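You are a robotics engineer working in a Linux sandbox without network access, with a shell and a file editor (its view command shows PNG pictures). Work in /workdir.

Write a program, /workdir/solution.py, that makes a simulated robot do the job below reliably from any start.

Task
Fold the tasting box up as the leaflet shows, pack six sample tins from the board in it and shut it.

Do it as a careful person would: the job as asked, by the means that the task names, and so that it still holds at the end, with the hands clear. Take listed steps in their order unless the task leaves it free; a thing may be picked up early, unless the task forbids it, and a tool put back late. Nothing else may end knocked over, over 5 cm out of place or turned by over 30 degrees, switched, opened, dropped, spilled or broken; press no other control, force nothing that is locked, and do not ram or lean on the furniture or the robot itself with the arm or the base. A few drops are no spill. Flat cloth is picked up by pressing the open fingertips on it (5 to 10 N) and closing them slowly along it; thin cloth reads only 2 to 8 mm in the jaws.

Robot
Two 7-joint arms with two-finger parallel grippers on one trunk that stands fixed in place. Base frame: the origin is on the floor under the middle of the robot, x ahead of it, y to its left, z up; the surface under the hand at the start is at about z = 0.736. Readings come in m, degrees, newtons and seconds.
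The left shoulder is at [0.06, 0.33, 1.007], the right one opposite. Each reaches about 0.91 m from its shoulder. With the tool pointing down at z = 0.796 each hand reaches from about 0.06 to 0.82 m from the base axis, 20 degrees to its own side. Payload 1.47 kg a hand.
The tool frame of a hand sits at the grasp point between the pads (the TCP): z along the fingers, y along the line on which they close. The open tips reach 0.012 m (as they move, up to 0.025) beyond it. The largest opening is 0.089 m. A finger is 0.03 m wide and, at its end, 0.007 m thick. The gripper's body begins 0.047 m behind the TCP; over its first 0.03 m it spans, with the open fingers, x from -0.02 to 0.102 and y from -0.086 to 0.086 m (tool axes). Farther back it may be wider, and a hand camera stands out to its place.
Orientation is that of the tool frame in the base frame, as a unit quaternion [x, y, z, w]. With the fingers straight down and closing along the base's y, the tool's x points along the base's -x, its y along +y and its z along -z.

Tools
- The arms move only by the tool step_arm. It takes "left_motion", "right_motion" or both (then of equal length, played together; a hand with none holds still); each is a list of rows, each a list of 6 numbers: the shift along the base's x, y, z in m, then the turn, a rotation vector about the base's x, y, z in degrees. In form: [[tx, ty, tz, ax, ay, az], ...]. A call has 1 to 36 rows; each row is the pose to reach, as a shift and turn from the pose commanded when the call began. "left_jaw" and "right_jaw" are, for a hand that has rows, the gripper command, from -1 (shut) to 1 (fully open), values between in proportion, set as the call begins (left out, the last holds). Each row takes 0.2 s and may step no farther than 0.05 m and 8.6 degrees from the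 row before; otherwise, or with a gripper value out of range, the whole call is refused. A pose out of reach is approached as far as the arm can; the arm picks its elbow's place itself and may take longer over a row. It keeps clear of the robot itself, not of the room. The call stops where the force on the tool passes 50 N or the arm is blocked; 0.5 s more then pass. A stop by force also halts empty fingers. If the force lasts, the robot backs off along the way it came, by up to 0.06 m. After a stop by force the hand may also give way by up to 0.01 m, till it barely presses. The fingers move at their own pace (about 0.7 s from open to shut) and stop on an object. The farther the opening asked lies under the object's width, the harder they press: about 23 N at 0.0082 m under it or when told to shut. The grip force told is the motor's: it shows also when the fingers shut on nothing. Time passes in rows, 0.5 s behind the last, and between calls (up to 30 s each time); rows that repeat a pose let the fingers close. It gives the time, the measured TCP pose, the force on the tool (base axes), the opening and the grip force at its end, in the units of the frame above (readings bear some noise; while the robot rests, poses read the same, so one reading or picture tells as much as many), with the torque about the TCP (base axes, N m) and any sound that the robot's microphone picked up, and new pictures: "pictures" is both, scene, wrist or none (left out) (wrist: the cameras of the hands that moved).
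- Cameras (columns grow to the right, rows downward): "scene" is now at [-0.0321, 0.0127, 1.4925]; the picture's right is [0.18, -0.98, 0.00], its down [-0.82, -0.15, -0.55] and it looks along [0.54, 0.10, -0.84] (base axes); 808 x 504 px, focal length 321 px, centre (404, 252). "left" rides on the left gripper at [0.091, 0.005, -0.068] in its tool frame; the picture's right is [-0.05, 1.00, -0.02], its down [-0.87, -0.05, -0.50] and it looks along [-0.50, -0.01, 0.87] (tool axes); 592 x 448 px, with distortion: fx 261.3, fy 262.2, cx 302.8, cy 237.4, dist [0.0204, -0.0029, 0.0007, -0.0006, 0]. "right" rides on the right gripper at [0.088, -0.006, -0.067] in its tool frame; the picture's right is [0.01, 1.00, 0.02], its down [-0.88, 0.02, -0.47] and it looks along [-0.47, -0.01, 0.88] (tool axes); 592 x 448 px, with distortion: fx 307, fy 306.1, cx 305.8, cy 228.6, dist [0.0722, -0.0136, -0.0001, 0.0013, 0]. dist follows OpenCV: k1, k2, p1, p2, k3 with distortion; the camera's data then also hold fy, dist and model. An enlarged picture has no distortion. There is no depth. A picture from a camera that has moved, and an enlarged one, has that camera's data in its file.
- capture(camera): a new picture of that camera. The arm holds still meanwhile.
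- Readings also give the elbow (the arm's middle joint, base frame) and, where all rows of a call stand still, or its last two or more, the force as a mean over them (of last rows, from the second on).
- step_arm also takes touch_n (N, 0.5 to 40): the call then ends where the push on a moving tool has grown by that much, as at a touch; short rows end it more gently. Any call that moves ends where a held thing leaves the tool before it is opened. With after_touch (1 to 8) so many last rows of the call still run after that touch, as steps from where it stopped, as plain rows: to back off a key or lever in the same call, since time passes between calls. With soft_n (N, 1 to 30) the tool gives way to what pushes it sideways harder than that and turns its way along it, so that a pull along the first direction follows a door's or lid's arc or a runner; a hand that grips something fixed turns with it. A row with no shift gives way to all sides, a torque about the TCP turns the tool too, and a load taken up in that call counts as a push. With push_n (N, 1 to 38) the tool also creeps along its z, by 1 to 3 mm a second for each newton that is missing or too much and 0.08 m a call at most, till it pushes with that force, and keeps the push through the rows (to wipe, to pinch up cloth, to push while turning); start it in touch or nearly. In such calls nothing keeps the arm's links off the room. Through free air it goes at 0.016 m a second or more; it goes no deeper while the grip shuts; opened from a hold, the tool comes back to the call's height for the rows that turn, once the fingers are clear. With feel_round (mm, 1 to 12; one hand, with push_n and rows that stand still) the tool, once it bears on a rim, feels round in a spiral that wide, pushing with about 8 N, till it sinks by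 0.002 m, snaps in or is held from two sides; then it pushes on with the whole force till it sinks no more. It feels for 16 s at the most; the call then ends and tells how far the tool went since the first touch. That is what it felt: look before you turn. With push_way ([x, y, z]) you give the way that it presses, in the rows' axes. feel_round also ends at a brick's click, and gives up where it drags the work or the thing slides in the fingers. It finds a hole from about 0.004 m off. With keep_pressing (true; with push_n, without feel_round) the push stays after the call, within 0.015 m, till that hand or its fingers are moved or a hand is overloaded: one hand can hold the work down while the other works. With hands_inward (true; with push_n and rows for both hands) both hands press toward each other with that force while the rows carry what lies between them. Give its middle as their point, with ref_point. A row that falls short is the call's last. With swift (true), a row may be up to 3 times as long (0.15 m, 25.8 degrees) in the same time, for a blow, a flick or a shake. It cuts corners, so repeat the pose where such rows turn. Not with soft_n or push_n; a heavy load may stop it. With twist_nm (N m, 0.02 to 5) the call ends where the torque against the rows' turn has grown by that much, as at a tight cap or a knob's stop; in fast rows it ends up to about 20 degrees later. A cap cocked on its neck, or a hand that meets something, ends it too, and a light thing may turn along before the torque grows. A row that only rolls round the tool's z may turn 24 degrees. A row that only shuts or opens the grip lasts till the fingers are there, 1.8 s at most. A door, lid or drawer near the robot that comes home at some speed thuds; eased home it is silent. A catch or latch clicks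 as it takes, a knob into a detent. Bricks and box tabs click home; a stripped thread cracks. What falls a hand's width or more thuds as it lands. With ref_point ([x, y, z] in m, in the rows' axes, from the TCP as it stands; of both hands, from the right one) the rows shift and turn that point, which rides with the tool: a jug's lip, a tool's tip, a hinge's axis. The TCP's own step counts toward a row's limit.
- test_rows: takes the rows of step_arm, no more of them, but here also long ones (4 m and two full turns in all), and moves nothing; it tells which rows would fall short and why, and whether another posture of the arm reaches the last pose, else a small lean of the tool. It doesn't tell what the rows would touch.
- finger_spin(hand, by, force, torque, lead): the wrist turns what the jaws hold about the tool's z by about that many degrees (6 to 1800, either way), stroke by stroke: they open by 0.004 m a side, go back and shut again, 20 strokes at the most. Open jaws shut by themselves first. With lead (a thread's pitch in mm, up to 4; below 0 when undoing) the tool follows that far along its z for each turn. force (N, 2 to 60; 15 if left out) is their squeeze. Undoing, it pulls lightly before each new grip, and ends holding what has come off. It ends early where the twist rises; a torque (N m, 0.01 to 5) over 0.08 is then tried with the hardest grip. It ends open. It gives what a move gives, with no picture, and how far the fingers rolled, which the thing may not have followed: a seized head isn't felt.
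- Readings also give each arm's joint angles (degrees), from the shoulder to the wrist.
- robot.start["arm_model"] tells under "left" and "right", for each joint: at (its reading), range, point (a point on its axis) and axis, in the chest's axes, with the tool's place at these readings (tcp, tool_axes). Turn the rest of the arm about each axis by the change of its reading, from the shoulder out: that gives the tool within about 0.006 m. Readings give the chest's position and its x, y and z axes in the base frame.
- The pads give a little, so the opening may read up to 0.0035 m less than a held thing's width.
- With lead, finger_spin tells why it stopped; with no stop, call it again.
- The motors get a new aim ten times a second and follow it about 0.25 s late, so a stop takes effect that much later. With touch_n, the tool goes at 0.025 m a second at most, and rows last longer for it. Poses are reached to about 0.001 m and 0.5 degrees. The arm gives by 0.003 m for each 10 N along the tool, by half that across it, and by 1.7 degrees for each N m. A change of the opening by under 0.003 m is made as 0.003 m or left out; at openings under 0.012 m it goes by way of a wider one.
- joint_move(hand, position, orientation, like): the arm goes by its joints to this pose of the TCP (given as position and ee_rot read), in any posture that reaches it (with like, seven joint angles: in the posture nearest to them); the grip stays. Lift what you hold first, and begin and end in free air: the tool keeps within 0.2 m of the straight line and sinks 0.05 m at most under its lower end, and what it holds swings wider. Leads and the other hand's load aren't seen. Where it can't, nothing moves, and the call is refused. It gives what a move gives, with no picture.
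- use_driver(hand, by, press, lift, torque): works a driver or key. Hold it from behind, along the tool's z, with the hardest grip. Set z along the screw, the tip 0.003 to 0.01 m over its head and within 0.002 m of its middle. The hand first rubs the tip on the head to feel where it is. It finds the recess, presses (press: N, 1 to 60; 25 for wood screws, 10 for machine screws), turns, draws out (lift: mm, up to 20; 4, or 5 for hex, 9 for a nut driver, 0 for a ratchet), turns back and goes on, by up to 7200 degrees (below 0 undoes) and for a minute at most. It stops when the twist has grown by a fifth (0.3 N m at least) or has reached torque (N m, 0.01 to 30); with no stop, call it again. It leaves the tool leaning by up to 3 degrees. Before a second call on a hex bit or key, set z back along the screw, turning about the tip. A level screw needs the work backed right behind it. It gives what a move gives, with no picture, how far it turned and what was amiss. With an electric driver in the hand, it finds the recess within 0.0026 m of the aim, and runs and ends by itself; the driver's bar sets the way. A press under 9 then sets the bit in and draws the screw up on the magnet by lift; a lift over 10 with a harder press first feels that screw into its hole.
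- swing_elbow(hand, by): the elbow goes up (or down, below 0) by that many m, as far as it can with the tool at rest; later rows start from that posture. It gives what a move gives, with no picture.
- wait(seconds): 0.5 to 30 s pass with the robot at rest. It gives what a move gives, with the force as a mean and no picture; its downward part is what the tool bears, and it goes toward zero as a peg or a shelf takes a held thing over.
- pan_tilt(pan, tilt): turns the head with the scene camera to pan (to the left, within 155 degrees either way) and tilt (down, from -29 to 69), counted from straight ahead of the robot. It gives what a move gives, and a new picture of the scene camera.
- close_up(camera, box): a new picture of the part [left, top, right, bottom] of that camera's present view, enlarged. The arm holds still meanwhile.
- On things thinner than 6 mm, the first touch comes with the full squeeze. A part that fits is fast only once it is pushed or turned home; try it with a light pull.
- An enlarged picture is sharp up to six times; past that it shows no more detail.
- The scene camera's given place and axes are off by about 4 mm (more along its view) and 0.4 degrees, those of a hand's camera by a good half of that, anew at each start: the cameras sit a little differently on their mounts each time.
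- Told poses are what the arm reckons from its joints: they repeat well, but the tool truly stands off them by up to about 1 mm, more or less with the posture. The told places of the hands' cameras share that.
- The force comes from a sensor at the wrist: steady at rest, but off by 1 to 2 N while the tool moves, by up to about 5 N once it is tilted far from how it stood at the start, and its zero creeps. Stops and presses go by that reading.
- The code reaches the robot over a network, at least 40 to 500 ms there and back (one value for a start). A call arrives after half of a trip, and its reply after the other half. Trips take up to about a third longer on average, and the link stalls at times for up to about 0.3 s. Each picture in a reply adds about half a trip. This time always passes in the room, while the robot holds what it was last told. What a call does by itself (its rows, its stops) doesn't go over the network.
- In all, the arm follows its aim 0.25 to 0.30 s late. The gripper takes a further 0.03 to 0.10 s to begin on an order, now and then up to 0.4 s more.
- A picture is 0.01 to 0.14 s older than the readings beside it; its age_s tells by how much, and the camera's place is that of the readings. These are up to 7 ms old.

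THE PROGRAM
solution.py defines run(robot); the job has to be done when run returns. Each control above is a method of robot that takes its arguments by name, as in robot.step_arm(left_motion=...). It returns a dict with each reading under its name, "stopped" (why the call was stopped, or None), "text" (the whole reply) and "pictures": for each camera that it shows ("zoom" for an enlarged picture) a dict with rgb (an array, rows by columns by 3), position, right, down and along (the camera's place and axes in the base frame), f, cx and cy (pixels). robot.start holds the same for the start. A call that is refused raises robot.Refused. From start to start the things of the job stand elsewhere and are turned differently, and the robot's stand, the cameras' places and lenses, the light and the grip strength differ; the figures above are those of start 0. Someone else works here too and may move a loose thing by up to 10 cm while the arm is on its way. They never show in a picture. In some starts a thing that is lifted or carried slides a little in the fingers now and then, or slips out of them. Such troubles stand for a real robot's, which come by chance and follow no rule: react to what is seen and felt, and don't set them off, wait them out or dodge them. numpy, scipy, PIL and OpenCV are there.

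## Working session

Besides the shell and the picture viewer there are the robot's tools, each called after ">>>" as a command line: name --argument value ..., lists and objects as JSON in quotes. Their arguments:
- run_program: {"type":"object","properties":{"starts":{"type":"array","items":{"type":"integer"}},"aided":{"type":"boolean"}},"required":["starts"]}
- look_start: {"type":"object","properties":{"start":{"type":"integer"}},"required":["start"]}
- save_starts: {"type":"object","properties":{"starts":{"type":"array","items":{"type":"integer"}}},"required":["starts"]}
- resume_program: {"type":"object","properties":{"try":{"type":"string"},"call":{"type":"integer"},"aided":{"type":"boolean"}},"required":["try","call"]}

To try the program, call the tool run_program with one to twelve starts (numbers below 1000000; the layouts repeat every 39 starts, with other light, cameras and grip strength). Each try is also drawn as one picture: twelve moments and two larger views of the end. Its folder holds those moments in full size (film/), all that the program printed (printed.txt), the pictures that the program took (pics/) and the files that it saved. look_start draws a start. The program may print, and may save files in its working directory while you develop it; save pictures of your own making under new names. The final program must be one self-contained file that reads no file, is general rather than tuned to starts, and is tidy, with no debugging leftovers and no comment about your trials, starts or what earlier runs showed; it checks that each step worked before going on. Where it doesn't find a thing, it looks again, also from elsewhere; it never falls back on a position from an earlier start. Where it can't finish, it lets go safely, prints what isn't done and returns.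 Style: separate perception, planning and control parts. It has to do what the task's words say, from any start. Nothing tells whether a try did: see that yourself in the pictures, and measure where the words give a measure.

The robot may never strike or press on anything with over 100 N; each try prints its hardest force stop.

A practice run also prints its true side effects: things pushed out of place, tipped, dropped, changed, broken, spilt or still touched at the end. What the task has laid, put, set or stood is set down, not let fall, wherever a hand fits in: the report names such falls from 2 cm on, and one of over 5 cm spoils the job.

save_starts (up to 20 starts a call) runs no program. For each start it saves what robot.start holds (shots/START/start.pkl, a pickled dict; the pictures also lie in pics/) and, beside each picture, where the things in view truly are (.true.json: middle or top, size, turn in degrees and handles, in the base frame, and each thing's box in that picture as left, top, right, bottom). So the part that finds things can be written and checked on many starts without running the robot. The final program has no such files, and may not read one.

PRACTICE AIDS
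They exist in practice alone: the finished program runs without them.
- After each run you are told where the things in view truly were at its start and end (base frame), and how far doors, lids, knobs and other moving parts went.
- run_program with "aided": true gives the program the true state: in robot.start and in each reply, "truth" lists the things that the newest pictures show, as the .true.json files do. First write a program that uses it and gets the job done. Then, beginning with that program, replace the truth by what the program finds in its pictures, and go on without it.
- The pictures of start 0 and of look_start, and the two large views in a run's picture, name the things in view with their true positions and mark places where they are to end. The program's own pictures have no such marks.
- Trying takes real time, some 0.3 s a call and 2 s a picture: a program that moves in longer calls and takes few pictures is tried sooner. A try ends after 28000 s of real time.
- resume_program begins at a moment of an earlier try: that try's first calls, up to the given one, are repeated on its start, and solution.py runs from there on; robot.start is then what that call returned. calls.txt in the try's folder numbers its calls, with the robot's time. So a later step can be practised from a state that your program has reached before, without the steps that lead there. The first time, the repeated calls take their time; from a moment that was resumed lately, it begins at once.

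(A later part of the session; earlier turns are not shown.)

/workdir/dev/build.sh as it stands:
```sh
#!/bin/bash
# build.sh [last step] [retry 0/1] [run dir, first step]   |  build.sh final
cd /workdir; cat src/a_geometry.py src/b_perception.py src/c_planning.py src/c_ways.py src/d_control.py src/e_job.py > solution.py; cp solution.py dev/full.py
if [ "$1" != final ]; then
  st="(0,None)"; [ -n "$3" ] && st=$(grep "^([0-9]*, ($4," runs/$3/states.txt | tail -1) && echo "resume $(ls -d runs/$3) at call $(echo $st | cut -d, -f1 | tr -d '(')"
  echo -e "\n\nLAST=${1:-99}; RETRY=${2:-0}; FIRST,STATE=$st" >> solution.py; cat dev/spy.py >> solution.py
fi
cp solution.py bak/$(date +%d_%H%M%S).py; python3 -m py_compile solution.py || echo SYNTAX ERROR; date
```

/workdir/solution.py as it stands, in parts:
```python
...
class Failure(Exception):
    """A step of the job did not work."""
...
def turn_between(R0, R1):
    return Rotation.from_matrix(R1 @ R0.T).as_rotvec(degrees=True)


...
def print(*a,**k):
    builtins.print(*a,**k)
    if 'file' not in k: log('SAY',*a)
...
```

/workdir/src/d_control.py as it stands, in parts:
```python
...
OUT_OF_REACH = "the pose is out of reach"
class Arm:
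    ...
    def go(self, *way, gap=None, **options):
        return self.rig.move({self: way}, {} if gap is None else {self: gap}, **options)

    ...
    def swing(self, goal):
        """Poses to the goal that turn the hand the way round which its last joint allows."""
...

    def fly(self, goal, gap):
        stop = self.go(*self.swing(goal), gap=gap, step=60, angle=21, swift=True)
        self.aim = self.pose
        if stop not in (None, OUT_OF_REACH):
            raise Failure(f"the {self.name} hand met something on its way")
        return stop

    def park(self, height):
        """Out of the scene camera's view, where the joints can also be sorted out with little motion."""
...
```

```bash
cd /workdir && cp -r src bak/src_096 && python3 - <<'E'
import re
p='src/d_control.py'; s=open(p).read()
old='''    def fly(self, goal, gap):
        stop = self.go(*self.swing(goal), gap=gap, step=60, angle=21, swift=True)
        self.aim = self.pose
        if stop not in (None, OUT_OF_REACH):
            raise Failure(f"the {self.name} hand met something on its way")
        return stop
'''
new='''    def fly(self, goal, gap):
        """Swiftly through free air. Tells whether the hand fell well short of the goal."""
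        stop = self.go(*self.swing(goal), gap=gap, step=60, angle=21, swift=True)
        self.aim = self.pose
        if stop not in (None, OUT_OF_REACH):
            raise Failure(f"the {self.name} hand met something on its way")
        return bool(stop) and max(np.linalg.norm(goal.p - self.aim.p), 2 * np.linalg.norm(turn_between(self.aim.R, goal.R))) > 10
'''
assert old in s
open(p,'w').write(s.replace(old,new))
E
dev/build.sh final; python3 -m pyflakes solution.py 2>&1 | head; python3 - <<'E'
import ast,re,collections
s=open('/workdir/solution.py').read()
t=ast.parse(s)
names=[]
for n in ast.walk(t):
    if isinstance(n,(ast.FunctionDef,ast.ClassDef)): names.append(n.name)
for n in t.body:
    if isinstance(n,ast.Assign):
        for x in ast.walk(n.targets[0]):
            if isinstance(x,ast.Name): names.append(x.id)
for n in names:
    c=len(re.findall(r'\b'+n+r'\b',s))
    if c<2 and not n.startswith('__'): print('unused',n)
print(max(len(l) for l in s.splitlines()))
E
cat src/c_ways.py
```

```text
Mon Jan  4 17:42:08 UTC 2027
python3.13: No module named pyflakes
unused run
130
# ======================================================================================
# Planning: the hands' ways, in the box frame
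# ======================================================================================

SHUT_TIP = np.array([0, 0, tip_reach(0)])
EDGE_GAP, HOOK_GAP, ROLL_GAP, REROLL_GAP, LOCK_GAP, WIPE_GAP, STRADDLE_GAP = 58, 34, 34, 52, 40, 20, 70
FRONT_V = 10
FRONT_WALL, BACK_WALL, TRAY = Flap(-69, FRONT_V, -U, 48.3), Flap(69, 0, U, 48.3), Flap(69, 0, -U, 139.5)
LID_LENGTH = 127.7


def placed(point, R, spot=SHUT_TIP):
    """The tool pose with attitude R that puts a spot of the tool on a point."""
    return Pose(np.asarray(point, float) - R @ spot, R)


def raised(pose, height):
    return Pose(pose.p + height * Z, pose.R)


def against(point, way, R, off=0):
    """Shut fingers that push the given way on the card at a point of its middle plane."""
    reach = ((finger_points(0) - SHUT_TIP) @ R.T @ way).max()
    return placed(point - way * (reach + CARD / 2 + off), R)


def standby_pose(box, side):
    return placed(np.array((40, 340, 130) if side > 0 else (20, -260, 130)) @ box.R, attitude(-V))


def hold_pose(side, u, v, lean):
    """Shut fingers on the flat card, with the hand leant toward its own end of the box."""
    R = attitude(V if v > 0 else -V, side * U, lean)
    return placed((u, v, CARD), R, lowest_spot(R, 0))


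def drag_pose(frame, grip):
    """Shut fingers on the flat card, with the hand leant toward its shoulder."""
    point = np.array([*grip.spot, CARD])
    away = (point - frame.local(SHOULDERS[grip.side])) * (1, 1, 0)
    R = attitude(away, -away, grip.lean(np.linalg.norm(away)))
    return placed(point, R, lowest_spot(R, 0))


def pinch_pose(v):
    """The fingers on both sides of the finished front wall."""
    return placed((-66, v, 16), attitude(-V))


def hook_attitude(flap, lean):
    return attitude(U if abs(flap.out @ V) > 0.5 else -V, flap.out, lean)


def edge_pose(flap, angle, depth, height):
    """The outer finger's pad pressed on a flap's cut edge, its tip this high over the table at angle 0.

    The arm gives far more across than upward, so the depth is taken almost level.
    """
    R = hook_attitude(flap, 4)
    point = flap.crease + flap.length * flap.ray(angle) - depth * flap.ray(angle / 3) + (height - 1) * flap.ray(angle + 90)
    return placed(point, R, pad_spot(R, flap.out, EDGE_GAP))


def push_pose(flap, angle, lean, depth=0):
    """The outer finger's pad behind a raised flap, reaching a little way past its edge."""
    R = hook_attitude(flap, lean)
    point = (flap.crease + (flap.length - depth) * flap.ray(angle) + CARD / 2 * flap.ray(angle - 90)
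             - 10 * flap.ray(max(angle, 90 - lean)))
    return placed(point, R, pad_spot(R, flap.out, HOOK_GAP))


def rest_angle(peak):
    """Where a crease springs back to."""
    return 0.57 * (peak - 13)


def bend_way(flap, peak):
    """Down behind a flap that was lifted and let go, staying clear of the table, and over with it to the peak."""
    low = np.degrees(np.arcsin(13.6 / flap.length))
    catch = [(40, -18), (low + 8, -12), (low, -8), (low, -3), (low, 1), (low + 2, 3)]
    return ([push_pose(flap, angle, 16, depth) for angle, depth in catch]
            + [push_pose(flap, a, np.interp(a, [20, 50, 120], [16, 8, 4]), np.interp(a, [50, 90], [4, 0]))
               for a in sweep(low + 7, peak, 8)])


def ease_way(flap, peak):
    """Back with the flap from its peak, and off it."""
    end = rest_angle(peak) - 14
    return [push_pose(flap, a, 4, np.interp(a, [end, end + 40], [-14, 0])) for a in sweep(peak - 15, end, 18)]


def ear_pose(sign, end, angle):
    """Shut fingers behind an ear. They push low down, or the side would tilt and jam the ear on the floor."""
    crease = np.array([65.5 * end, 86.5 * sign, 11 if end > 0 else 14])
    ray, way = (end * U * cos(a) - sign * V * sin(a) for a in (angle, angle + 90))
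    return against(crease + 45 * ray, way, attitude(U, end * U, 15 if end > 0 else 27))


def nudge_way(sign):
    """Shut fingers set a side exactly upright."""
    steps = [(108, 64), (108, 34), (98, 34), (92, 34), (88, 34), (84.5, 34), (84.5, 34), (84.5, 34), (98, 34)]
    R = attitude(U, (10 if sign > 0 else -2) * V - 30 * U, 31)
    return [against(np.array([-35, sign * v, z]), -sign * V, R) for v, z in steps]


def front_up_way():
    """Behind the lifted front flap, up with all of it to crease the front wall, and back."""
    flap = Flap(-69, FRONT_V, -U, 98)
    steps = [(26, 10, -7), (16, 18, -17), (8.8, 18, -12), (8.8, 18, -4), (8.8, 18, 1), (9.5, 18, 4),
             *[(a, np.interp(a, [20, 60, 90], [18, 6, 14]), 5) for a in sweep(11, 104, 6)]]
    back = [*[(a, np.interp(a, [60, 90], [0, 14]), 3) for a in sweep(92, 45, 12)], (45, 0, -18)]
    return [push_pose(flap, *step) for step in steps], [push_pose(flap, *step) for step in back]


def inner_pad_pose(u, z, lean, gap):
    R = attitude(-V, -U, lean)
    return placed((u, FRONT_V, z), R, pad_spot(R, U, gap))


def roll_pose(wall, bend, lean):
    """The inner fingertip on the inner wall. It presses close to the rim, or the rim's own crease might not give."""
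    flap, R = FRONT_WALL, attitude(-V, -U, lean)
    spot, points = pad_spot(R, U, ROLL_GAP), finger_points(ROLL_GAP)
    finger = (points[points[:, 1] * spot[1] > 0] - spot) @ R.T
    slope = max(wall + bend, 90 - lean)
    way = flap.ray(slope + 90)
    edge = flap.crease + flap.length * flap.ray(wall) + 6.3 * flap.ray(wall + 0.7 * bend) + 45 * flap.ray(wall + bend)
    overlap = np.interp(wall + bend, [70, 110], [18, 29])
    return placed(edge - overlap * flap.ray(slope) - way * ((finger @ way).max() + 0.5), R, spot)


def roll_way():
    """Raise the front wall by the inner wall, then curl that over it."""
    return ([roll_pose(a, np.interp(a, [40, 60], [18, 35]), np.interp(a, [30, 85], [15, 42])) for a in sweep(30, 90, 7)]
            + [roll_pose(90, bend, 42) for bend in sweep(42, 130, 7)])


def reroll_way():
    """The outer finger raises a front wall whose inner wall is already curled over."""
    steps = [(-85, 62, 42), (-55, 65, 42), (-34, 67, 42), (-32, 55, 40), (-34, 42, 38)]
    return [inner_pad_pose(*step, REROLL_GAP) for step in steps]


def lock_way():
    """The fingers go down on both sides of the curled wall."""
    return [inner_pad_pose(*step, LOCK_GAP) for step in ((-36, 38, 25), (-32, 32, 10), (-32, 24, 0), (-32, 6, 0))]


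def wipe_pose(u, z):
    return inner_pad_pose(u, z, 0, WIPE_GAP)


def rim_pose(v, z):
    """Shut fingers over the inner edge of the rim."""
    return placed((-62, v, z), attitude(-V))


def side_pose(tilt):
    """The fingers on both faces of the left side, with the tray tilted about the back wall's crease."""
    swing = turn(V, tilt)
    return Pose(TRAY.crease + swing @ ((-33, 86.5, 51) - TRAY.crease), swing @ attitude(U, -U, 47))


def tray_up_way():
    """Shut fingers go in under the tilted tray and push it upright."""
    R = attitude(-V, -U, 35)

    def under(tilt):
        slope = max(tilt, 55)
        return against(TRAY.crease + TRAY.length * TRAY.ray(tilt) - 23 * TRAY.ray(slope), TRAY.ray(slope + 90), R)

    return [placed((-85, 0, 24), R)] + [under(tilt) for tilt in sweep(17, 89, 7)]


def lid_end(wall, lid):
    return BACK_WALL.crease + BACK_WALL.length * BACK_WALL.ray(wall) + LID_LENGTH * BACK_WALL.ray(wall + lid)


def lid_pose(wall, lid, along, lean=45, off=0):
    """Shut fingers on the outside of the lid, this far along it."""
    slope = max(wall + lid, 90 - lean)
    point = lid_end(wall, lid) - (LID_LENGTH - along) * BACK_WALL.ray(slope)
    return against(point, BACK_WALL.ray(slope + 90), attitude(-V, U, lean), off)


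def lid_up_way():
    """From beyond the lid's end in under it, and up with it till the back wall stands upright."""
    return ([lid_pose(20, 0, 127, off=25), lid_pose(13, 0, 127, off=15)]
            + [lid_pose(a, np.interp(a, [25, 45], [0, 9]), 105) for a in sweep(13, 90, 7)])


def straddle_pose(lid, off=0):
    """One finger behind the back wall, so that the box cannot slide off, and one on the lid."""
    lean = np.interp(lid, [58, 90], [40, 25])
    R, u = attitude(-V, U, lean), 70.5 + off - STRADDLE_GAP * cos(lean)
    return placed((u, 0, 49.8 + ((69 - u) * cos(lid) + CARD / 2) / sin(lid)), R, pad_spot(R, -U, STRADDLE_GAP))


def front_tip_pose(u, z):
    """Shut fingers, slanting in from the front, with their lower corner at this place."""
    R = attitude(-V, -U, 47)
    return placed((u, 0, z), R, lowest_spot(R, 0))


def tuck_pose(lid, tuck):
    """Shut fingers on the face of the lid's front flap, above the front wall."""
    R, hinge = attitude(-V, -U, 45), lid_end(90, lid)
    ray, way = BACK_WALL.ray(90 + lid + tuck), BACK_WALL.ray(180 + lid + tuck)
    points = finger_points(0)
    return placed(hinge + min(30, hinge[2] - 64) * ray - CARD / 2 * way, R, points[(points @ R.T @ way).argmax()] * (0, 1, 1))


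# ======================================================================================
# Planning: the tins
# ======================================================================================

SLOTS = [np.array([u, v, CARD + TIN_HEIGHT / 2]) for u in (29, -25) for v in (-51, 51, 0)]
BY_WALL, BY_FACES = (tip_reach(38) - 5) * Z, (tip_reach(21) + 4) * Z


class Grasp(namedtuple("Grasp", "R spot gap")):
    """The hand's attitude in the room, the place of the tin's middle in the tool frame, and the opening before."""

    def at(self, middle):
        return placed(middle, self.R, self.spot)


def in_reach(tin):
    return reach_margin(tin[:2], -1) > -30


def looks_round(box, place):
    """Fingertip points and camera sides, in the box frame, for looks at a place from three sides."""
    away = unit((place - SHOULDERS[-1]) * (1, 1, 0))
    point = place + 85 * Z + away * min(0, WRIST_REACH - apart(place, SHOULDERS[-1]))
    return [(box.local(point), turn(Z, yaw - box.yaw) @ away) for yaw in (-120, 0, 120)]


def emptiest(places, tins, enough):
    """The first of the places that no tin is near."""
    return max(places, key=lambda place: min([enough] + [apart(tin, place) for tin in tins]))


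def plan_grasp(middle, axis, others, box, table):
    """The grasp that leaves the hand most room. With the camera on the label's side, it can also right the tin."""
    on_board = middle[2] > box.level + 17 and not box.holds(middle)
    if abs(axis[2]) > 0.95:
        ways = [turn(Z, yaw) @ U for yaw in range(-90, 90, 10)]
        grasps = [Grasp(attitude(way, way, 25 if on_board and axis[2] < 0 else 0), BY_WALL, 56) for way in ways]
    else:
        ways = [axis * (1, 1, 0), -axis * (1, 1, 0)]
        grasps = ([Grasp(attitude(way), BY_WALL + (shift, 0, 3), 56) for way in ways for shift in (0, 8, -8)]
                  + [Grasp(attitude(np.cross(Z, way)), BY_FACES, 38) for way in ways if abs(axis[2]) < 0.4])

    def merit(grasp):
        p, R = grasp.at(middle)
        fingers, (u, v, z) = p + finger_points(grasp.gap) @ R.T, box.local(p + R @ (112, 0, -50))
        low = fingers[:, 2].min()
        room = [15, (box.beyond_walls(fingers) * np.sign(box.beyond_walls(middle))).min() - 4,
                reach_margin((p - 247 * R[:, 2])[:2], -1) + 35,
                max(abs(v) - 115, -90 - u, z - max(55, u - 50)),
                abs(wrap(bearing(R[:, 0]) - bearing(SHOULDERS[-1] - p))) - 10,
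                *[apart(finger, tin) - TIN_RADIUS for finger in fingers for tin in others if tin[2] + TIN_HEIGHT / 2 > low]]
        if low < box.level + BOARD_HEIGHT and not box.holds(middle):
            room.append(TABLE.at(table.clear, fingers).min())
        return min(room) + 12 * (R[:, 0] @ axis > 0.3 and min(room) > 1) - 0.02 * abs(wrap(bearing(R[:, 0]) + 45))

    return max(grasps, key=merit)


def slot_pose(box, slot):
    """The jaws stand diagonally in the box, where there is room for them between the tins."""
    return placed(slot, box.R @ attitude(-U - V), BY_WALL)


def righting_pose(box, place, grasp, axis):
    """Sets a fallen tin down, leaning so far that it tips onto its bottom, or else so that the next grasp can do that."""
    held = axis @ grasp.R
    R = box.R @ (attitude(-V) if abs(held[1]) > 0.7 else attitude(U, -U, 50 if held[0] > 0.3 else 0))
    x, y, z = R @ held
    return placed(place + Z * (TIN_RADIUS * np.hypot(x, y) + TIN_HEIGHT / 2 * (abs(z) - 1)), R, grasp.spot)
```

>>> run_program --starts '[226,190,191,192,193,194,195,196,197,198,199,200]'

```text
start 226: the program ran to its end; ended at 828 s after 448 calls; force stops 0; side effects: none; picture: runs/097_start226/film.png
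truly, at the start (base frame, m): tasting box middle [0.554, 0.264, 0.746], turned -88.0 degrees; sample tin middle [0.504, 0.068, 0.764], turned 163.0 degrees; tasting box inside top [0.556, 0.264, 0.747], turned -88.0 degrees; sample tin middle [0.588, 0.015, 0.764], turned 140.0 degrees; sample tin middle [0.641, -0.058, 0.764], turned -13.0 degrees; sample tin middle [0.56, -0.052, 0.764], turned 152.0 degrees; sample tin middle [0.639, 0.018, 0.764], turned -82.0 degrees; sample tin middle [0.492, -0.001, 0.764], turned -28.0 degrees; tasting box front wall middle [0.461, 0.261, 0.746], turned to -0.0 degrees (shut 90.0, open 0.0); tasting box wall top middle [0.434, 0.26, 0.746], turned to -0.0 degrees (shut 90.0, open 0.0); tasting box inner wall middle [0.407, 0.259, 0.746], turned to 0.0 degrees (shut 90.0, open 0.0); board middle [0.569, 0.003, 0.749], turned -98.0 degrees; tasting box left front ear middle [0.455, 0.371, 0.746], turned to -0.0 degrees (shut 90.0, open 0.0); tasting box right front ear middle [0.463, 0.15, 0.746], turned to -0.0 degrees (shut 90.0, open 0.0); tasting box left side middle [0.55, 0.375, 0.746], turned to 0.0 degrees (shut 90.0, open 0.0); tasting box right side middle [0.558, 0.154, 0.746], turned to 0.0 degrees (shut 90.0, open 0.0)
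truly, at the end (base frame, m): tasting box middle [0.462, 0.194, 0.746], turned -9.0 degrees; sample tin middle [0.517, 0.215, 0.757], turned 170.0 degrees; tasting box inside top [0.462, 0.196, 0.747], turned -9.0 degrees; sample tin middle [0.465, 0.225, 0.757], turned -85.0 degrees; sample tin middle [0.508, 0.164, 0.757], turned -32.0 degrees; sample tin middle [0.406, 0.179, 0.757], turned -16.0 degrees; burr spring middle [0.635, -0.313, 0.75], turned -53.0 degrees; ring burr middle [0.669, -0.366, 0.753], turned -84.0 degrees; cone burr middle [0.721, -0.425, 0.759], turned -104.0 degrees; copper hopper middle [0.806, -0.36, 0.762], turned -101.0 degrees; tasting box back wall middle [0.472, 0.263, 0.77], turned to 87.3 degrees (shut 90.0, open 0.0); tasting box right back ear middle [0.531, 0.25, 0.77], turned to 89.4 degrees (shut 90.0, open 0.0); tasting box left back ear middle [0.413, 0.268, 0.77], turned to 89.4 degrees (shut 90.0, open 0.0); napkin middle [0.508, 0.794, 0.763], its own corners [[0.509, 0.792, 0.745], [0.559, 0.716, 0.76], [0.578, 0.779, 0.745], [0.417, 0.898, 0.775]], 25% lying open; tasting box lid middle [0.463, 0.201, 0.794], turned to 92.5 degrees (shut 90.0, open 0.0); tasting box right lid wing middle [0.543, 0.186, 0.776], turned to 91.2 degrees (shut 90.0, open 0.0)
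truly, parts that move: tasting box front wall turns from 90 (shut) to 0 (open) degrees: -0 at the start, -0 to 90.7 on the way, 89.4 at the end; tasting box wall top turns from 90 (shut) to 0 (open) degrees: -0 at the start, -0.1 to 97 on the way, 92.3 at the end; tasting box inner wall turns from 90 (shut) to 0 (open) degrees: 0 at the start, 0 to 108.3 on the way, 86.8 at the end; tasting box left front ear turns from 90 (shut) to 0 (open) degrees: -0 at the start, -74.5 to 93.3 on the way, 89.6 at the end; tasting box right front ear turns from 90 (shut) to 0 (open) degrees: -0 at the start, -74.2 to 93.2 on the way, 89.6 at the end; tasting box left side turns from 90 (shut) to 0 (open) degrees: 0 at the start, 0 to 159.7 on the way, 90.1 at the end; tasting box right side turns from 90 (shut) to 0 (open) degrees: 0 at the start, 0 to 159.6 on the way, 89.6 at the end; tasting box left back ear turns from 90 (shut) to 0 (open) degrees: 0 at the start, -74.5 to 90 on the way, 89.4 at the end
The box is folded, packed and shut.

start 190: the program ran to its end; ended at 814 s after 428 calls; force stops 0; side effects: none; picture: runs/097_start190/film.png
truly, at the start (base frame, m): tasting box middle [0.61, 0.069, 0.736], turned 19.0 degrees; sample tin middle [0.46, -0.107, 0.754], turned -77.0 degrees; tasting box inside top [0.61, 0.071, 0.737], turned 19.0 degrees; sample tin middle [0.434, -0.201, 0.754], turned -23.0 degrees; sample tin middle [0.551, -0.124, 0.754], turned 165.0 degrees; sample tin middle [0.588, -0.264, 0.754], turned 69.0 degrees; sample tin middle [0.531, -0.213, 0.754], turned 84.0 degrees; sample tin middle [0.631, -0.155, 0.754], turned 27.0 degrees; tasting box left back ear middle [0.476, 0.121, 0.736], turned to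 0.0 degrees (shut 90.0, open 0.0); tasting box left side middle [0.506, 0.033, 0.736], turned to 0.0 degrees (shut 90.0, open 0.0); tasting box left lid wing middle [0.456, 0.211, 0.736], turned to 0.0 degrees (shut 90.0, open 0.0); tasting box back wall middle [0.58, 0.157, 0.736], turned to -0.0 degrees (shut 90.0, open 0.0); tasting box left front ear middle [0.536, -0.056, 0.736], turned to -0.0 degrees (shut 90.0, open 0.0); board middle [0.535, -0.188, 0.739], turned -107.0 degrees; tasting box lid middle [0.552, 0.241, 0.736], turned to 0.0 degrees (shut 90.0, open 0.0); tasting box front wall middle [0.64, -0.019, 0.736], turned to -0.0 degrees (shut 90.0, open 0.0)
truly, at the end (base frame, m): tasting box middle [0.522, 0.093, 0.736], turned -9.0 degrees; sample tin middle [0.578, 0.114, 0.747], turned -81.0 degrees; tasting box inside top [0.522, 0.095, 0.737], turned -9.0 degrees; sample tin middle [0.476, 0.131, 0.747], turned 160.0 degrees; sample tin middle [0.526, 0.124, 0.747], turned 22.0 degrees; sample tin middle [0.568, 0.061, 0.747], turned 81.0 degrees; sample tin middle [0.467, 0.078, 0.747], turned -27.0 degrees; sample tin middle [0.518, 0.07, 0.747], turned 64.0 degrees; napkin middle [0.588, 0.59, 0.753], its own corners [[0.588, 0.588, 0.735], [0.63, 0.506, 0.75], [0.655, 0.567, 0.735], [0.51, 0.704, 0.765]], 25% lying open; burr spring middle [0.566, -0.576, 0.741], turned -47.0 degrees; board middle [0.535, -0.188, 0.739], turned -107.0 degrees; cone burr middle [0.669, -0.604, 0.749], turned -122.0 degrees; copper hopper middle [0.787, -0.565, 0.753], turned -59.0 degrees; ring burr middle [0.604, -0.65, 0.743], turned -107.0 degrees
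truly, parts that move: tasting box left back ear turns from 90 (shut) to 0 (open) degrees: 0 at the start, -74.9 to 90 on the way, 89.4 at the end; tasting box left side turns from 90 (shut) to 0 (open) degrees: 0 at the start, 0 to 159.8 on the way, 90.1 at the end; tasting box left lid wing turns from 90 (shut) to 0 (open) degrees: 0 at the start, 0 to 157.7 on the way, 91.6 at the end; tasting box back wall turns from 90 (shut) to 0 (open) degrees: -0 at the start, -0.1 to 90.5 on the way, 87.4 at the end; tasting box left front ear turns from 90 (shut) to 0 (open) degrees: -0 at the start, -74.9 to 92.8 on the way, 89.6 at the end; tasting box lid turns from 90 (shut) to 0 (open) degrees: 0 at the start, -0.6 to 92.7 on the way, 92.7 at the end; tasting box front wall turns from 90 (shut) to 0 (open) degrees: -0 at the start, -0 to 90.6 on the way, 89.4 at the end; tasting box lid flap turns from 90 (shut) to 0 (open) degrees: 0 at the start, 0 to 139.4 on the way, 86.9 at the end
The box is folded, packed and shut.

start 191: the program ran to its end; ended at 760 s after 404 calls; force stops 0; side effects: none; picture: runs/097_start191/film.png
truly, at the start (base frame, m): tasting box middle [0.515, 0.165, 0.743], turned -25.0 degrees; sample tin middle [0.557, -0.157, 0.763], turned -45.0 degrees; tasting box inside top [0.516, 0.167, 0.745], turned -25.0 degrees; sample tin middle [0.418, -0.187, 0.763], turned -180.0 degrees; sample tin middle [0.37, -0.101, 0.763], turned 66.0 degrees; sample tin middle [0.49, -0.18, 0.763], turned 47.0 degrees; sample tin middle [0.455, -0.132, 0.763], turned -175.0 degrees; sample tin middle [0.529, -0.076, 0.763], turned -123.0 degrees; tasting box front wall middle [0.475, 0.081, 0.743], turned to -0.0 degrees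 (shut 90.0, open 0.0); tasting box wall top middle [0.463, 0.056, 0.743], turned to -0.0 degrees (shut 90.0, open 0.0); tasting box left front ear middle [0.375, 0.127, 0.743], turned to -0.0 degrees (shut 90.0, open 0.0); tasting box inner wall middle [0.452, 0.032, 0.743], turned to 0.0 degrees (shut 90.0, open 0.0); tasting box left side middle [0.415, 0.213, 0.743], turned to 0.0 degrees (shut 90.0, open 0.0); tasting box right front ear middle [0.574, 0.032, 0.743], turned to -0.0 degrees (shut 90.0, open 0.0); tasting box right side middle [0.615, 0.118, 0.743], turned to 0.0 degrees (shut 90.0, open 0.0); tasting box back wall middle [0.555, 0.25, 0.743], turned to -0.0 degrees (shut 90.0, open 0.0)
truly, at the end (base frame, m): tasting box middle [0.484, 0.132, 0.743], turned -4.0 degrees; sample tin middle [0.537, 0.157, 0.755], turned -122.0 degrees; tasting box inside top [0.484, 0.133, 0.745], turned -4.0 degrees; sample tin middle [0.434, 0.164, 0.755], turned 64.0 degrees; sample tin middle [0.485, 0.161, 0.755], turned -144.0 degrees; sample tin middle [0.532, 0.103, 0.755], turned -43.0 degrees; sample tin middle [0.431, 0.11, 0.755], turned 47.0 degrees; sample tin middle [0.483, 0.106, 0.755], turned -179.0 degrees; cone burr middle [0.608, -0.508, 0.756], turned -105.0 degrees; burr spring middle [0.516, -0.494, 0.748], turned -37.0 degrees; copper hopper middle [0.715, -0.454, 0.759], turned -79.0 degrees; napkin middle [0.452, 0.675, 0.761], its own corners [[0.452, 0.672, 0.742], [0.497, 0.593, 0.757], [0.52, 0.655, 0.742], [0.368, 0.784, 0.773]], 25% lying open; ring burr middle [0.477, -0.569, 0.751], turned -46.0 degrees; board middle [0.47, -0.143, 0.747], turned -79.0 degrees; tasting box back wall middle [0.489, 0.202, 0.768], turned to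 87.4 degrees (shut 90.0, open 0.0); tasting box right back ear middle [0.548, 0.193, 0.768], turned to 89.4 degrees (shut 90.0, open 0.0)
truly, parts that move: tasting box front wall turns from 90 (shut) to 0 (open) degrees: -0 at the start, -0 to 90.6 on the way, 89.4 at the end; tasting box wall top turns from 90 (shut) to 0 (open) degrees: -0 at the start, -0 to 97 on the way, 92.5 at the end; tasting box left front ear turns from 90 (shut) to 0 (open) degrees: -0 at the start, -74.2 to 92.6 on the way, 89.6 at the end; tasting box inner wall turns from 90 (shut) to 0 (open) degrees: 0 at the start, 0 to 108.9 on the way, 86.7 at the end; tasting box left side turns from 90 (shut) to 0 (open) degrees: 0 at the start, 0 to 159.6 on the way, 89.6 at the end; tasting box right front ear turns from 90 (shut) to 0 (open) degrees: -0 at the start, -74.6 to 93.9 on the way, 89.6 at the end; tasting box right side turns from 90 (shut) to 0 (open) degrees: 0 at the start, 0 to 159.7 on the way, 89.5 at the end; tasting box back wall turns from 90 (shut) to 0 (open) degrees: -0 at the start, -0.1 to 90.5 on the way, 87.4 at the end
The box is folded, packed and shut.

start 192: the program ran to its end; ended at 925 s after 444 calls; force stops 0; side effects: none; picture: runs/097_start192/film.png
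truly, at the start (base frame, m): tasting box middle [0.556, 0.15, 0.747], turned 36.0 degrees; sample tin middle [0.608, -0.077, 0.766], turned 172.0 degrees; tasting box inside top [0.555, 0.151, 0.748], turned 36.0 degrees; sample tin middle [0.447, -0.124, 0.766], turned 41.0 degrees; sample tin middle [0.465, -0.177, 0.766], turned 19.0 degrees; sample tin middle [0.513, -0.109, 0.766], turned -53.0 degrees; sample tin middle [0.598, -0.172, 0.766], turned -127.0 degrees; sample tin middle [0.537, -0.168, 0.766], turned 160.0 degrees; tasting box left side middle [0.467, 0.084, 0.747], turned to 0.0 degrees (shut 90.0, open 0.0); tasting box left back ear middle [0.412, 0.159, 0.747], turned to 0.0 degrees (shut 90.0, open 0.0); tasting box back wall middle [0.501, 0.225, 0.747], turned to -0.0 degrees (shut 90.0, open 0.0); tasting box left front ear middle [0.524, 0.008, 0.747], turned to -0.0 degrees (shut 90.0, open 0.0); tasting box front wall middle [0.612, 0.075, 0.747], turned to -0.0 degrees (shut 90.0, open 0.0); tasting box left lid wing middle [0.366, 0.239, 0.747], turned to 0.0 degrees (shut 90.0, open 0.0); tasting box lid middle [0.449, 0.296, 0.747], turned to -0.0 degrees (shut 90.0, open 0.0); tasting box wall top middle [0.628, 0.053, 0.747], turned to -0.0 degrees (shut 90.0, open 0.0)
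truly, at the end (base frame, m): tasting box middle [0.52, 0.1, 0.747], turned -10.0 degrees; sample tin middle [0.575, 0.12, 0.758], turned 126.0 degrees; tasting box inside top [0.52, 0.101, 0.748], turned -10.0 degrees; sample tin middle [0.473, 0.137, 0.758], turned -67.0 degrees; sample tin middle [0.525, 0.128, 0.758], turned 36.0 degrees; sample tin middle [0.567, 0.066, 0.758], turned -142.0 degrees; sample tin middle [0.466, 0.082, 0.758], turned 156.0 degrees; burr spring middle [0.483, -0.452, 0.751], turned -114.0 degrees; napkin middle [0.641, 0.651, 0.764], its own corners [[0.64, 0.648, 0.746], [0.671, 0.563, 0.76], [0.704, 0.62, 0.746], [0.577, 0.773, 0.776]], 25% lying open; cone burr middle [0.625, -0.525, 0.758], turned -50.0 degrees; ring burr middle [0.533, -0.559, 0.754], turned -124.0 degrees; copper hopper middle [0.739, -0.555, 0.763], turned -119.0 degrees; board middle [0.53, -0.143, 0.75], turned -83.0 degrees; tasting box back wall middle [0.532, 0.169, 0.771], turned to 87.3 degrees (shut 90.0, open 0.0); tasting box left back ear middle [0.472, 0.175, 0.771], turned to 89.4 degrees (shut 90.0, open 0.0)
truly, parts that move: tasting box left side turns from 90 (shut) to 0 (open) degrees: 0 at the start, 0 to 159.7 on the way, 89.9 at the end; tasting box left back ear turns from 90 (shut) to 0 (open) degrees: 0 at the start, -74.4 to 90 on the way, 89.4 at the end; tasting box back wall turns from 90 (shut) to 0 (open) degrees: -0 at the start, -0.1 to 90.5 on the way, 87.3 at the end; tasting box left front ear turns from 90 (shut) to 0 (open) degrees: -0 at the start, -74.5 to 91 on the way, 89.6 at the end; tasting box front wall turns from 90 (shut) to 0 (open) degrees: -0 at the start, -0 to 90.7 on the way, 89.4 at the end; tasting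 box left lid wing turns from 90 (shut) to 0 (open) degrees: 0 at the start, 0 to 160 on the way, 92.8 at the end; tasting box lid turns from 90 (shut) to 0 (open) degrees: -0 at the start, -0.1 to 92.5 on the way, 92.2 at the end; tasting box wall top turns from 90 (shut) to 0 (open) degrees: -0 at the start, -0.1 to 97.3 on the way, 91.6 at the end
a tin slipped out of the fingers; looking for it
The box is folded, packed and shut.

start 193: the program ran to its end; ended at 712 s after 412 calls; force stops 0; side effects: none; picture: runs/097_start193/film.png
truly, at the start (base frame, m): tasting box middle [0.464, 0.178, 0.738], turned -116.0 degrees; sample tin middle [0.457, -0.127, 0.757], turned -41.0 degrees; tasting box inside top [0.466, 0.177, 0.74], turned -116.0 degrees; sample tin middle [0.532, -0.125, 0.757], turned 28.0 degrees; sample tin middle [0.549, -0.176, 0.757], turned -127.0 degrees; sample tin middle [0.623, -0.183, 0.757], turned -97.0 degrees; sample tin middle [0.482, -0.243, 0.757], turned 25.0 degrees; sample tin middle [0.569, -0.079, 0.757], turned -97.0 degrees; board middle [0.539, -0.15, 0.742], turned -66.0 degrees; tasting box right side middle [0.415, 0.079, 0.738], turned to 0.0 degrees (shut 90.0, open 0.0); tasting box right back ear middle [0.498, 0.038, 0.738], turned to 0.0 degrees (shut 90.0, open 0.0); tasting box back wall middle [0.548, 0.136, 0.738], turned to -0.0 degrees (shut 90.0, open 0.0); tasting box front wall middle [0.381, 0.219, 0.738], turned to -0.0 degrees (shut 90.0, open 0.0); tasting box right front ear middle [0.33, 0.121, 0.738], turned to -0.0 degrees (shut 90.0, open 0.0); tasting box wall top middle [0.356, 0.232, 0.738], turned to -0.0 degrees (shut 90.0, open 0.0); tasting box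 inner wall middle [0.332, 0.244, 0.738], turned to 0.0 degrees (shut 90.0, open 0.0)
truly, at the end (base frame, m): tasting box middle [0.458, 0.145, 0.738], turned -21.0 degrees; tasting box inside top [0.459, 0.147, 0.74], turned -21.0 degrees; sample tin middle [0.42, 0.193, 0.75], turned 3.0 degrees; sample tin middle [0.497, 0.103, 0.75], turned -57.0 degrees; burr spring middle [0.657, -0.491, 0.742], turned -35.0 degrees; ring burr middle [0.587, -0.537, 0.746], turned -123.0 degrees; napkin middle [0.395, 0.672, 0.756], its own corners [[0.395, 0.67, 0.737], [0.451, 0.598, 0.752], [0.465, 0.663, 0.737], [0.296, 0.769, 0.768]], 25% lying open; cone burr middle [0.751, -0.533, 0.751], turned -50.0 degrees; board middle [0.539, -0.15, 0.742], turned -66.0 degrees; copper hopper middle [0.843, -0.448, 0.754], turned -30.0 degrees; tasting box left back ear middle [0.426, 0.228, 0.762], turned to 89.4 degrees (shut 90.0, open 0.0); tasting box back wall middle [0.483, 0.211, 0.762], turned to 87.3 degrees (shut 90.0, open 0.0); tasting box right back ear middle [0.538, 0.186, 0.762], turned to 89.4 degrees (shut 90.0, open 0.0)
truly, parts that move: tasting box right side turns from 90 (shut) to 0 (open) degrees: 0 at the start, 0 to 159.7 on the way, 89.2 at the end; tasting box right back ear turns from 90 (shut) to 0 (open) degrees: 0 at the start, -74.9 to 90 on the way, 89.4 at the end; tasting box back wall turns from 90 (shut) to 0 (open) degrees: -0 at the start, -0.1 to 90.5 on the way, 87.3 at the end; tasting box front wall turns from 90 (shut) to 0 (open) degrees: -0 at the start, -0 to 90.6 on the way, 89.4 at the end; tasting box right front ear turns from 90 (shut) to 0 (open) degrees: -0 at the start, -74.9 to 93.4 on the way, 89.6 at the end; tasting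 box wall top turns from 90 (shut) to 0 (open) degrees: -0 at the start, -0 to 96.9 on the way, 90 at the end; tasting box inner wall turns from 90 (shut) to 0 (open) degrees: 0 at the start, 0 to 108.9 on the way, 89.1 at the end; tasting box right lid wing turns from 90 (shut) to 0 (open) degrees: 0 at the start, 0 to 157.4 on the way, 90.3 at the end
a tin slipped out of the fingers; looking for it
The box is folded, packed and shut.

start 194: the program ran to its end; ended at 697 s after 405 calls; force stops 0; side effects: none; picture: runs/097_start194/film.png
truly, at the start (base frame, m): tasting box middle [0.429, 0.091, 0.741], turned -34.0 degrees; sample tin middle [0.36, -0.221, 0.76], turned 139.0 degrees; tasting box inside top [0.43, 0.093, 0.742], turned -34.0 degrees; sample tin middle [0.542, -0.15, 0.76], turned 146.0 degrees; sample tin middle [0.468, -0.214, 0.76], turned 28.0 degrees; sample tin middle [0.527, -0.208, 0.76], turned 122.0 degrees; sample tin middle [0.443, -0.145, 0.76], turned -66.0 degrees; sample tin middle [0.387, -0.154, 0.76], turned 62.0 degrees; board middle [0.449, -0.188, 0.744], turned -94.0 degrees; tasting box back wall middle [0.482, 0.169, 0.741], turned to -0.0 degrees (shut 90.0, open 0.0); tasting box left side middle [0.338, 0.154, 0.741], turned to 0.0 degrees (shut 90.0, open 0.0); tasting box left back ear middle [0.39, 0.23, 0.741], turned to 0.0 degrees (shut 90.0, open 0.0); tasting box right side middle [0.52, 0.029, 0.741], turned to 0.0 degrees (shut 90.0, open 0.0); tasting box right back ear middle [0.573, 0.106, 0.741], turned to 0.0 degrees (shut 90.0, open 0.0); tasting box front wall middle [0.376, 0.014, 0.741], turned to -0.0 degrees (shut 90.0, open 0.0); tasting box lid middle [0.531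, 0.241, 0.741], turned to 0.0 degrees (shut 90.0, open 0.0)
truly, at the end (base frame, m): tasting box middle [0.462, 0.141, 0.741], turned -10.0 degrees; sample tin middle [0.517, 0.161, 0.753], turned 161.0 degrees; tasting box inside top [0.462, 0.143, 0.742], turned -10.0 degrees; sample tin middle [0.418, 0.178, 0.753], turned -100.0 degrees; sample tin middle [0.469, 0.17, 0.753], turned 57.0 degrees; sample tin middle [0.509, 0.108, 0.753], turned 87.0 degrees; sample tin middle [0.408, 0.125, 0.753], turned 23.0 degrees; sample tin middle [0.458, 0.117, 0.753], turned 134.0 degrees; napkin middle [0.399, 0.616, 0.758], its own corners [[0.399, 0.614, 0.74], [0.446, 0.535, 0.755], [0.468, 0.598, 0.74], [0.314, 0.725, 0.77]], 25% lying open; cone burr middle [0.614, -0.566, 0.753], turned -104.0 degrees; ring burr middle [0.547, -0.591, 0.749], turned -102.0 degrees; burr spring middle [0.473, -0.571, 0.745], turned -136.0 degrees; board middle [0.449, -0.188, 0.744], turned -94.0 degrees; copper hopper middle [0.684, -0.6, 0.758], turned -100.0 degrees; tasting box back wall middle [0.474, 0.211, 0.765], turned to 87.3 degrees (shut 90.0, open 0.0); tasting box right back ear middle [0.532, 0.196, 0.765], turned to 89.4 degrees (shut 90.0, open 0.0)
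truly, parts that move: tasting box back wall turns from 90 (shut) to 0 (open) degrees: -0 at the start, -0.1 to 90.5 on the way, 87.3 at the end; tasting box left side turns from 90 (shut) to 0 (open) degrees: 0 at the start, 0 to 159.9 on the way, 89.9 at the end; tasting box left back ear turns from 90 (shut) to 0 (open) degrees: 0 at the start, -74.7 to 90 on the way, 89.4 at the end; tasting box right side turns from 90 (shut) to 0 (open) degrees: 0 at the start, 0 to 159.6 on the way, 89.4 at the end; tasting box right back ear turns from 90 (shut) to 0 (open) degrees: 0 at the start, -74.3 to 90 on the way, 89.4 at the end; tasting box front wall turns from 90 (shut) to 0 (open) degrees: -0 at the start, -0 to 90.6 on the way, 89.4 at the end; tasting box lid turns from 90 (shut) to 0 (open) degrees: 0 at the start, -0.5 to 92.5 on the way, 92.1 at the end; tasting box right front ear turns from 90 (shut) to 0 (open) degrees: -0 at the start, -74.3 to 93.7 on the way, 89.6 at the end
The box is folded, packed and shut.

start 195: the program ran to its end; ended at 683 s after 427 calls; force stops 0; side effects: none; picture: runs/097_start195/film.png
truly, at the start (base frame, m): tasting box middle [0.488, 0.217, 0.738], turned -104.0 degrees; sample tin middle [0.475, -0.179, 0.757], turned -33.0 degrees; tasting box inside top [0.49, 0.217, 0.739], turned -104.0 degrees; sample tin middle [0.411, -0.06, 0.757], turned -138.0 degrees; sample tin middle [0.551, -0.178, 0.757], turned -73.0 degrees; sample tin middle [0.408, -0.14, 0.757], turned 45.0 degrees; sample tin middle [0.555, -0.108, 0.757], turned -127.0 degrees; sample tin middle [0.465, -0.077, 0.757], turned -89.0 degrees; tasting box front wall middle [0.397, 0.24, 0.738], turned to -0.0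 degrees (shut 90.0, open 0.0); tasting box right front ear middle [0.369, 0.133, 0.738], turned to -0.0 degrees (shut 90.0, open 0.0); tasting box wall top middle [0.371, 0.246, 0.738], turned to -0.0 degrees (shut 90.0, open 0.0); tasting box right side middle [0.461, 0.11, 0.738], turned to 0.0 degrees (shut 90.0, open 0.0); tasting box inner wall middle [0.345, 0.253, 0.738], turned to 0.0 degrees (shut 90.0, open 0.0); tasting box back wall middle [0.578, 0.194, 0.738], turned to -0.0 degrees (shut 90.0, open 0.0); tasting box left front ear middle [0.423, 0.347, 0.738], turned to -0.0 degrees (shut 90.0, open 0.0); tasting box right back ear middle [0.551, 0.087, 0.738], turned to 0.0 degrees (shut 90.0, open 0.0)
truly, at the end (base frame, m): tasting box middle [0.486, 0.136, 0.738], turned -4.0 degrees; sample tin middle [0.539, 0.162, 0.75], turned -147.0 degrees; tasting box inside top [0.486, 0.138, 0.739], turned -4.0 degrees; sample tin middle [0.437, 0.169, 0.75], turned -88.0 degrees; sample tin middle [0.487, 0.167, 0.75], turned -125.0 degrees; sample tin middle [0.535, 0.108, 0.75], turned 46.0 degrees; sample tin middle [0.434, 0.116, 0.75], turned -72.0 degrees; sample tin middle [0.485, 0.111, 0.75], turned -32.0 degrees; burr spring middle [0.631, -0.409, 0.742], turned -61.0 degrees; cone burr middle [0.684, -0.42, 0.75], turned -61.0 degrees; ring burr middle [0.593, -0.515, 0.746], turned -107.0 degrees; napkin middle [0.426, 0.717, 0.756], its own corners [[0.426, 0.715, 0.737], [0.477, 0.639, 0.752], [0.495, 0.703, 0.737], [0.334, 0.821, 0.767]], 25% lying open; copper hopper middle [0.767, -0.501, 0.755], turned -86.0 degrees; board middle [0.478, -0.122, 0.741], turned -93.0 degrees; tasting box back wall middle [0.491, 0.206, 0.762], turned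 to 87.3 degrees (shut 90.0, open 0.0); tasting box right back ear middle [0.55, 0.198, 0.762], turned to 89.4 degrees (shut 90.0, open 0.0)
truly, parts that move: tasting box front wall turns from 90 (shut) to 0 (open) degrees: -0 at the start, -0 to 90.6 on the way, 89.4 at the end; tasting box right front ear turns from 90 (shut) to 0 (open) degrees: -0 at the start, -75.2 to 92.4 on the way, 89.6 at the end; tasting box wall top turns from 90 (shut) to 0 (open) degrees: -0 at the start, -0 to 98.1 on the way, 92 at the end; tasting box right side turns from 90 (shut) to 0 (open) degrees: 0 at the start, 0 to 159.9 on the way, 89.5 at the end; tasting box inner wall turns from 90 (shut) to 0 (open) degrees: 0 at the start, 0 to 109.1 on the way, 87.1 at the end; tasting box back wall turns from 90 (shut) to 0 (open) degrees: -0 at the start, -0.1 to 90.5 on the way, 87.3 at the end; tasting box left front ear turns from 90 (shut) to 0 (open) degrees: -0 at the start, -72.1 to 92.4 on the way, 89.6 at the end; tasting box right back ear turns from 90 (shut) to 0 (open) degrees: 0 at the start, -75.1 to 90 on the way, 89.4 at the end
The box is folded, packed and shut.

start 196: the program ran to its end; ended at 736 s after 422 calls; force stops 0; side effects: none; picture: runs/097_start196/film.png
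truly, at the start (base frame, m): tasting box middle [0.438, 0.179, 0.737], turned -18.0 degrees; sample tin middle [0.522, -0.04, 0.756], turned 11.0 degrees; tasting box inside top [0.439, 0.181, 0.739], turned -18.0 degrees; sample tin middle [0.447, -0.032, 0.756], turned 165.0 degrees; sample tin middle [0.396, -0.06, 0.756], turned -138.0 degrees; sample tin middle [0.572, -0.11, 0.756], turned 70.0 degrees; sample tin middle [0.488, -0.145, 0.756], turned -100.0 degrees; sample tin middle [0.408, -0.134, 0.756], turned 54.0 degrees; tasting box front wall middle [0.41, 0.09, 0.737], turned to -0.0 degrees (shut 90.0, open 0.0); tasting box wall top middle [0.401, 0.064, 0.737], turned to -0.0 degrees (shut 90.0, open 0.0); tasting box right side middle [0.544, 0.145, 0.737], turned to 0.0 degrees (shut 90.0, open 0.0); tasting box back wall middle [0.467, 0.268, 0.737], turned to -0.0 degrees (shut 90.0, open 0.0); tasting box left side middle [0.333, 0.213, 0.737], turned to 0.0 degrees (shut 90.0, open 0.0); tasting box inner wall middle [0.393, 0.039, 0.737], turned to 0.0 degrees (shut 90.0, open 0.0); tasting box right front ear middle [0.514, 0.055, 0.737], turned to -0.0 degrees (shut 90.0, open 0.0); tasting box left front ear middle [0.304, 0.123, 0.737], turned to -0.0 degrees (shut 90.0, open 0.0)
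truly, at the end (base frame, m): tasting box middle [0.485, 0.123, 0.737], turned 10.0 degrees; sample tin middle [0.53, 0.162, 0.749], turned 131.0 degrees; tasting box inside top [0.484, 0.125, 0.739], turned 10.0 degrees; sample tin middle [0.429, 0.143, 0.749], turned -124.0 degrees; sample tin middle [0.478, 0.152, 0.749], turned 26.0 degrees; sample tin middle [0.539, 0.107, 0.749], turned 69.0 degrees; sample tin middle [0.489, 0.099, 0.749], turned -86.0 degrees; burr spring middle [0.606, -0.389, 0.742], turned -139.0 degrees; cone burr middle [0.651, -0.439, 0.749], turned -43.0 degrees; ring burr middle [0.644, -0.499, 0.745], turned -53.0 degrees; copper hopper middle [0.799, -0.444, 0.755], turned -121.0 degrees; napkin middle [0.328, 0.711, 0.755], its own corners [[0.328, 0.709, 0.736], [0.385, 0.637, 0.751], [0.398, 0.702, 0.736], [0.229, 0.807, 0.766]], 25% lying open; tasting box right back ear middle [0.532, 0.199, 0.761], turned to 89.4 degrees (shut 90.0, open 0.0); board middle [0.477, -0.093, 0.741], turned -77.0 degrees; tasting box back wall middle [0.472, 0.193, 0.761], turned to 87.3 degrees (shut 90.0, open 0.0)
truly, parts that move: tasting box front wall turns from 90 (shut) to 0 (open) degrees: -0 at the start, -0 to 90.6 on the way, 89.4 at the end; tasting box wall top turns from 90 (shut) to 0 (open) degrees: -0 at the start, -0.1 to 97.4 on the way, 91.4 at the end; tasting box right side turns from 90 (shut) to 0 (open) degrees: 0 at the start, 0 to 160.1 on the way, 89.3 at the end; tasting box back wall turns from 90 (shut) to 0 (open) degrees: -0 at the start, -0.1 to 90.5 on the way, 87.3 at the end; tasting box left side turns from 90 (shut) to 0 (open) degrees: 0 at the start, 0 to 159.6 on the way, 90 at the end; tasting box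 inner wall turns from 90 (shut) to 0 (open) degrees: 0 at the start, 0 to 108.5 on the way, 87.7 at the end; tasting box right front ear turns from 90 (shut) to 0 (open) degrees: -0 at the start, -75.7 to 94.3 on the way, 89.6 at the end; tasting box left front ear turns from 90 (shut) to 0 (open) degrees: -0 at the start, -74.3 to 94.3 on the way, 89.6 at the end
The box is folded, packed and shut.

start 197: the program ran to its end; ended at 882 s after 443 calls; force stops 0; side effects: none; picture: runs/097_start197/film.png
truly, at the start (base frame, m): tasting box middle [0.552, 0.159, 0.744], turned -97.0 degrees; sample tin middle [0.529, -0.057, 0.764], turned -16.0 degrees; tasting box inside top [0.553, 0.159, 0.745], turned -97.0 degrees; sample tin middle [0.676, -0.095, 0.764], turned 92.0 degrees; sample tin middle [0.515, -0.132, 0.764], turned 132.0 degrees; sample tin middle [0.585, -0.087, 0.764], turned -33.0 degrees; sample tin middle [0.674, -0.169, 0.764], turned -41.0 degrees; sample tin middle [0.607, -0.154, 0.764], turned -102.0 degrees; board middle [0.599, -0.129, 0.747], turned -102.0 degrees; tasting box front wall middle [0.459, 0.17, 0.744], turned to -0.0 degrees (shut 90.0, open 0.0); tasting box wall top middle [0.432, 0.174, 0.744], turned to -0.0 degrees (shut 90.0, open 0.0); tasting box inner wall middle [0.405, 0.177, 0.744], turned to 0.0 degrees (shut 90.0, open 0.0); burr spring middle [0.599, -0.421, 0.748], turned -118.0 degrees; tasting box right front ear middle [0.444, 0.061, 0.744], turned to -0.0 degrees (shut 90.0, open 0.0); tasting box right side middle [0.538, 0.049, 0.744], turned to 0.0 degrees (shut 90.0, open 0.0); tasting box left front ear middle [0.471, 0.28, 0.744], turned to -0.0 degrees (shut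 90.0, open 0.0)
truly, at the end (base frame, m): tasting box middle [0.506, 0.116, 0.744], turned -3.0 degrees; sample tin middle [0.562, 0.14, 0.756], turned -14.0 degrees; tasting box inside top [0.507, 0.118, 0.745], turned -3.0 degrees; sample tin middle [0.51, 0.146, 0.756], turned -62.0 degrees; sample tin middle [0.459, 0.145, 0.756], turned 95.0 degrees; sample tin middle [0.557, 0.089, 0.756], turned 133.0 degrees; burr spring middle [0.599, -0.421, 0.748], turned -118.0 degrees; napkin middle [0.532, 0.687, 0.761], its own corners [[0.532, 0.685, 0.743], [0.579, 0.607, 0.757], [0.6, 0.669, 0.743], [0.446, 0.795, 0.773]], 25% lying open; ring burr middle [0.629, -0.54, 0.752], turned -108.0 degrees; cone burr middle [0.7, -0.538, 0.755], turned -120.0 degrees; board middle [0.599, -0.129, 0.747], turned -102.0 degrees; copper hopper middle [0.805, -0.545, 0.759], turned -119.0 degrees; tasting box back wall middle [0.511, 0.186, 0.768], turned to 87.3 degrees (shut 90.0, open 0.0); tasting box right back ear middle [0.57, 0.178, 0.768], turned to 89.4 degrees (shut 90.0, open 0.0); tasting box left back ear middle [0.451, 0.185, 0.768], turned to 89.4 degrees (shut 90.0, open 0.0)
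truly, parts that move: tasting box front wall turns from 90 (shut) to 0 (open) degrees: -0 at the start, -0 to 90.6 on the way, 89.4 at the end; tasting box wall top turns from 90 (shut) to 0 (open) degrees: -0 at the start, -0.1 to 98 on the way, 92.6 at the end; tasting box inner wall turns from 90 (shut) to 0 (open) degrees: 0 at the start, 0 to 109.4 on the way, 86.6 at the end; tasting box right front ear turns from 90 (shut) to 0 (open) degrees: -0 at the start, -75.7 to 91.7 on the way, 89.6 at the end; tasting box right side turns from 90 (shut) to 0 (open) degrees: 0 at the start, 0 to 160 on the way, 89.5 at the end; tasting box left front ear turns from 90 (shut) to 0 (open) degrees: -0 at the start, -74.6 to 90.9 on the way, 89.6 at the end; tasting box right back ear turns from 90 (shut) to 0 (open) degrees: 0 at the start, -75.7 to 90 on the way, 89.4 at the end; tasting box left side turns from 90 (shut) to 0 (open) degrees: 0 at the start, 0 to 159.7 on the way, 89.7 at the end
The box is folded, packed and shut.

start 198: the program ran to its end; ended at 706 s after 408 calls; force stops 0; side effects: none; picture: runs/097_start198/film.png
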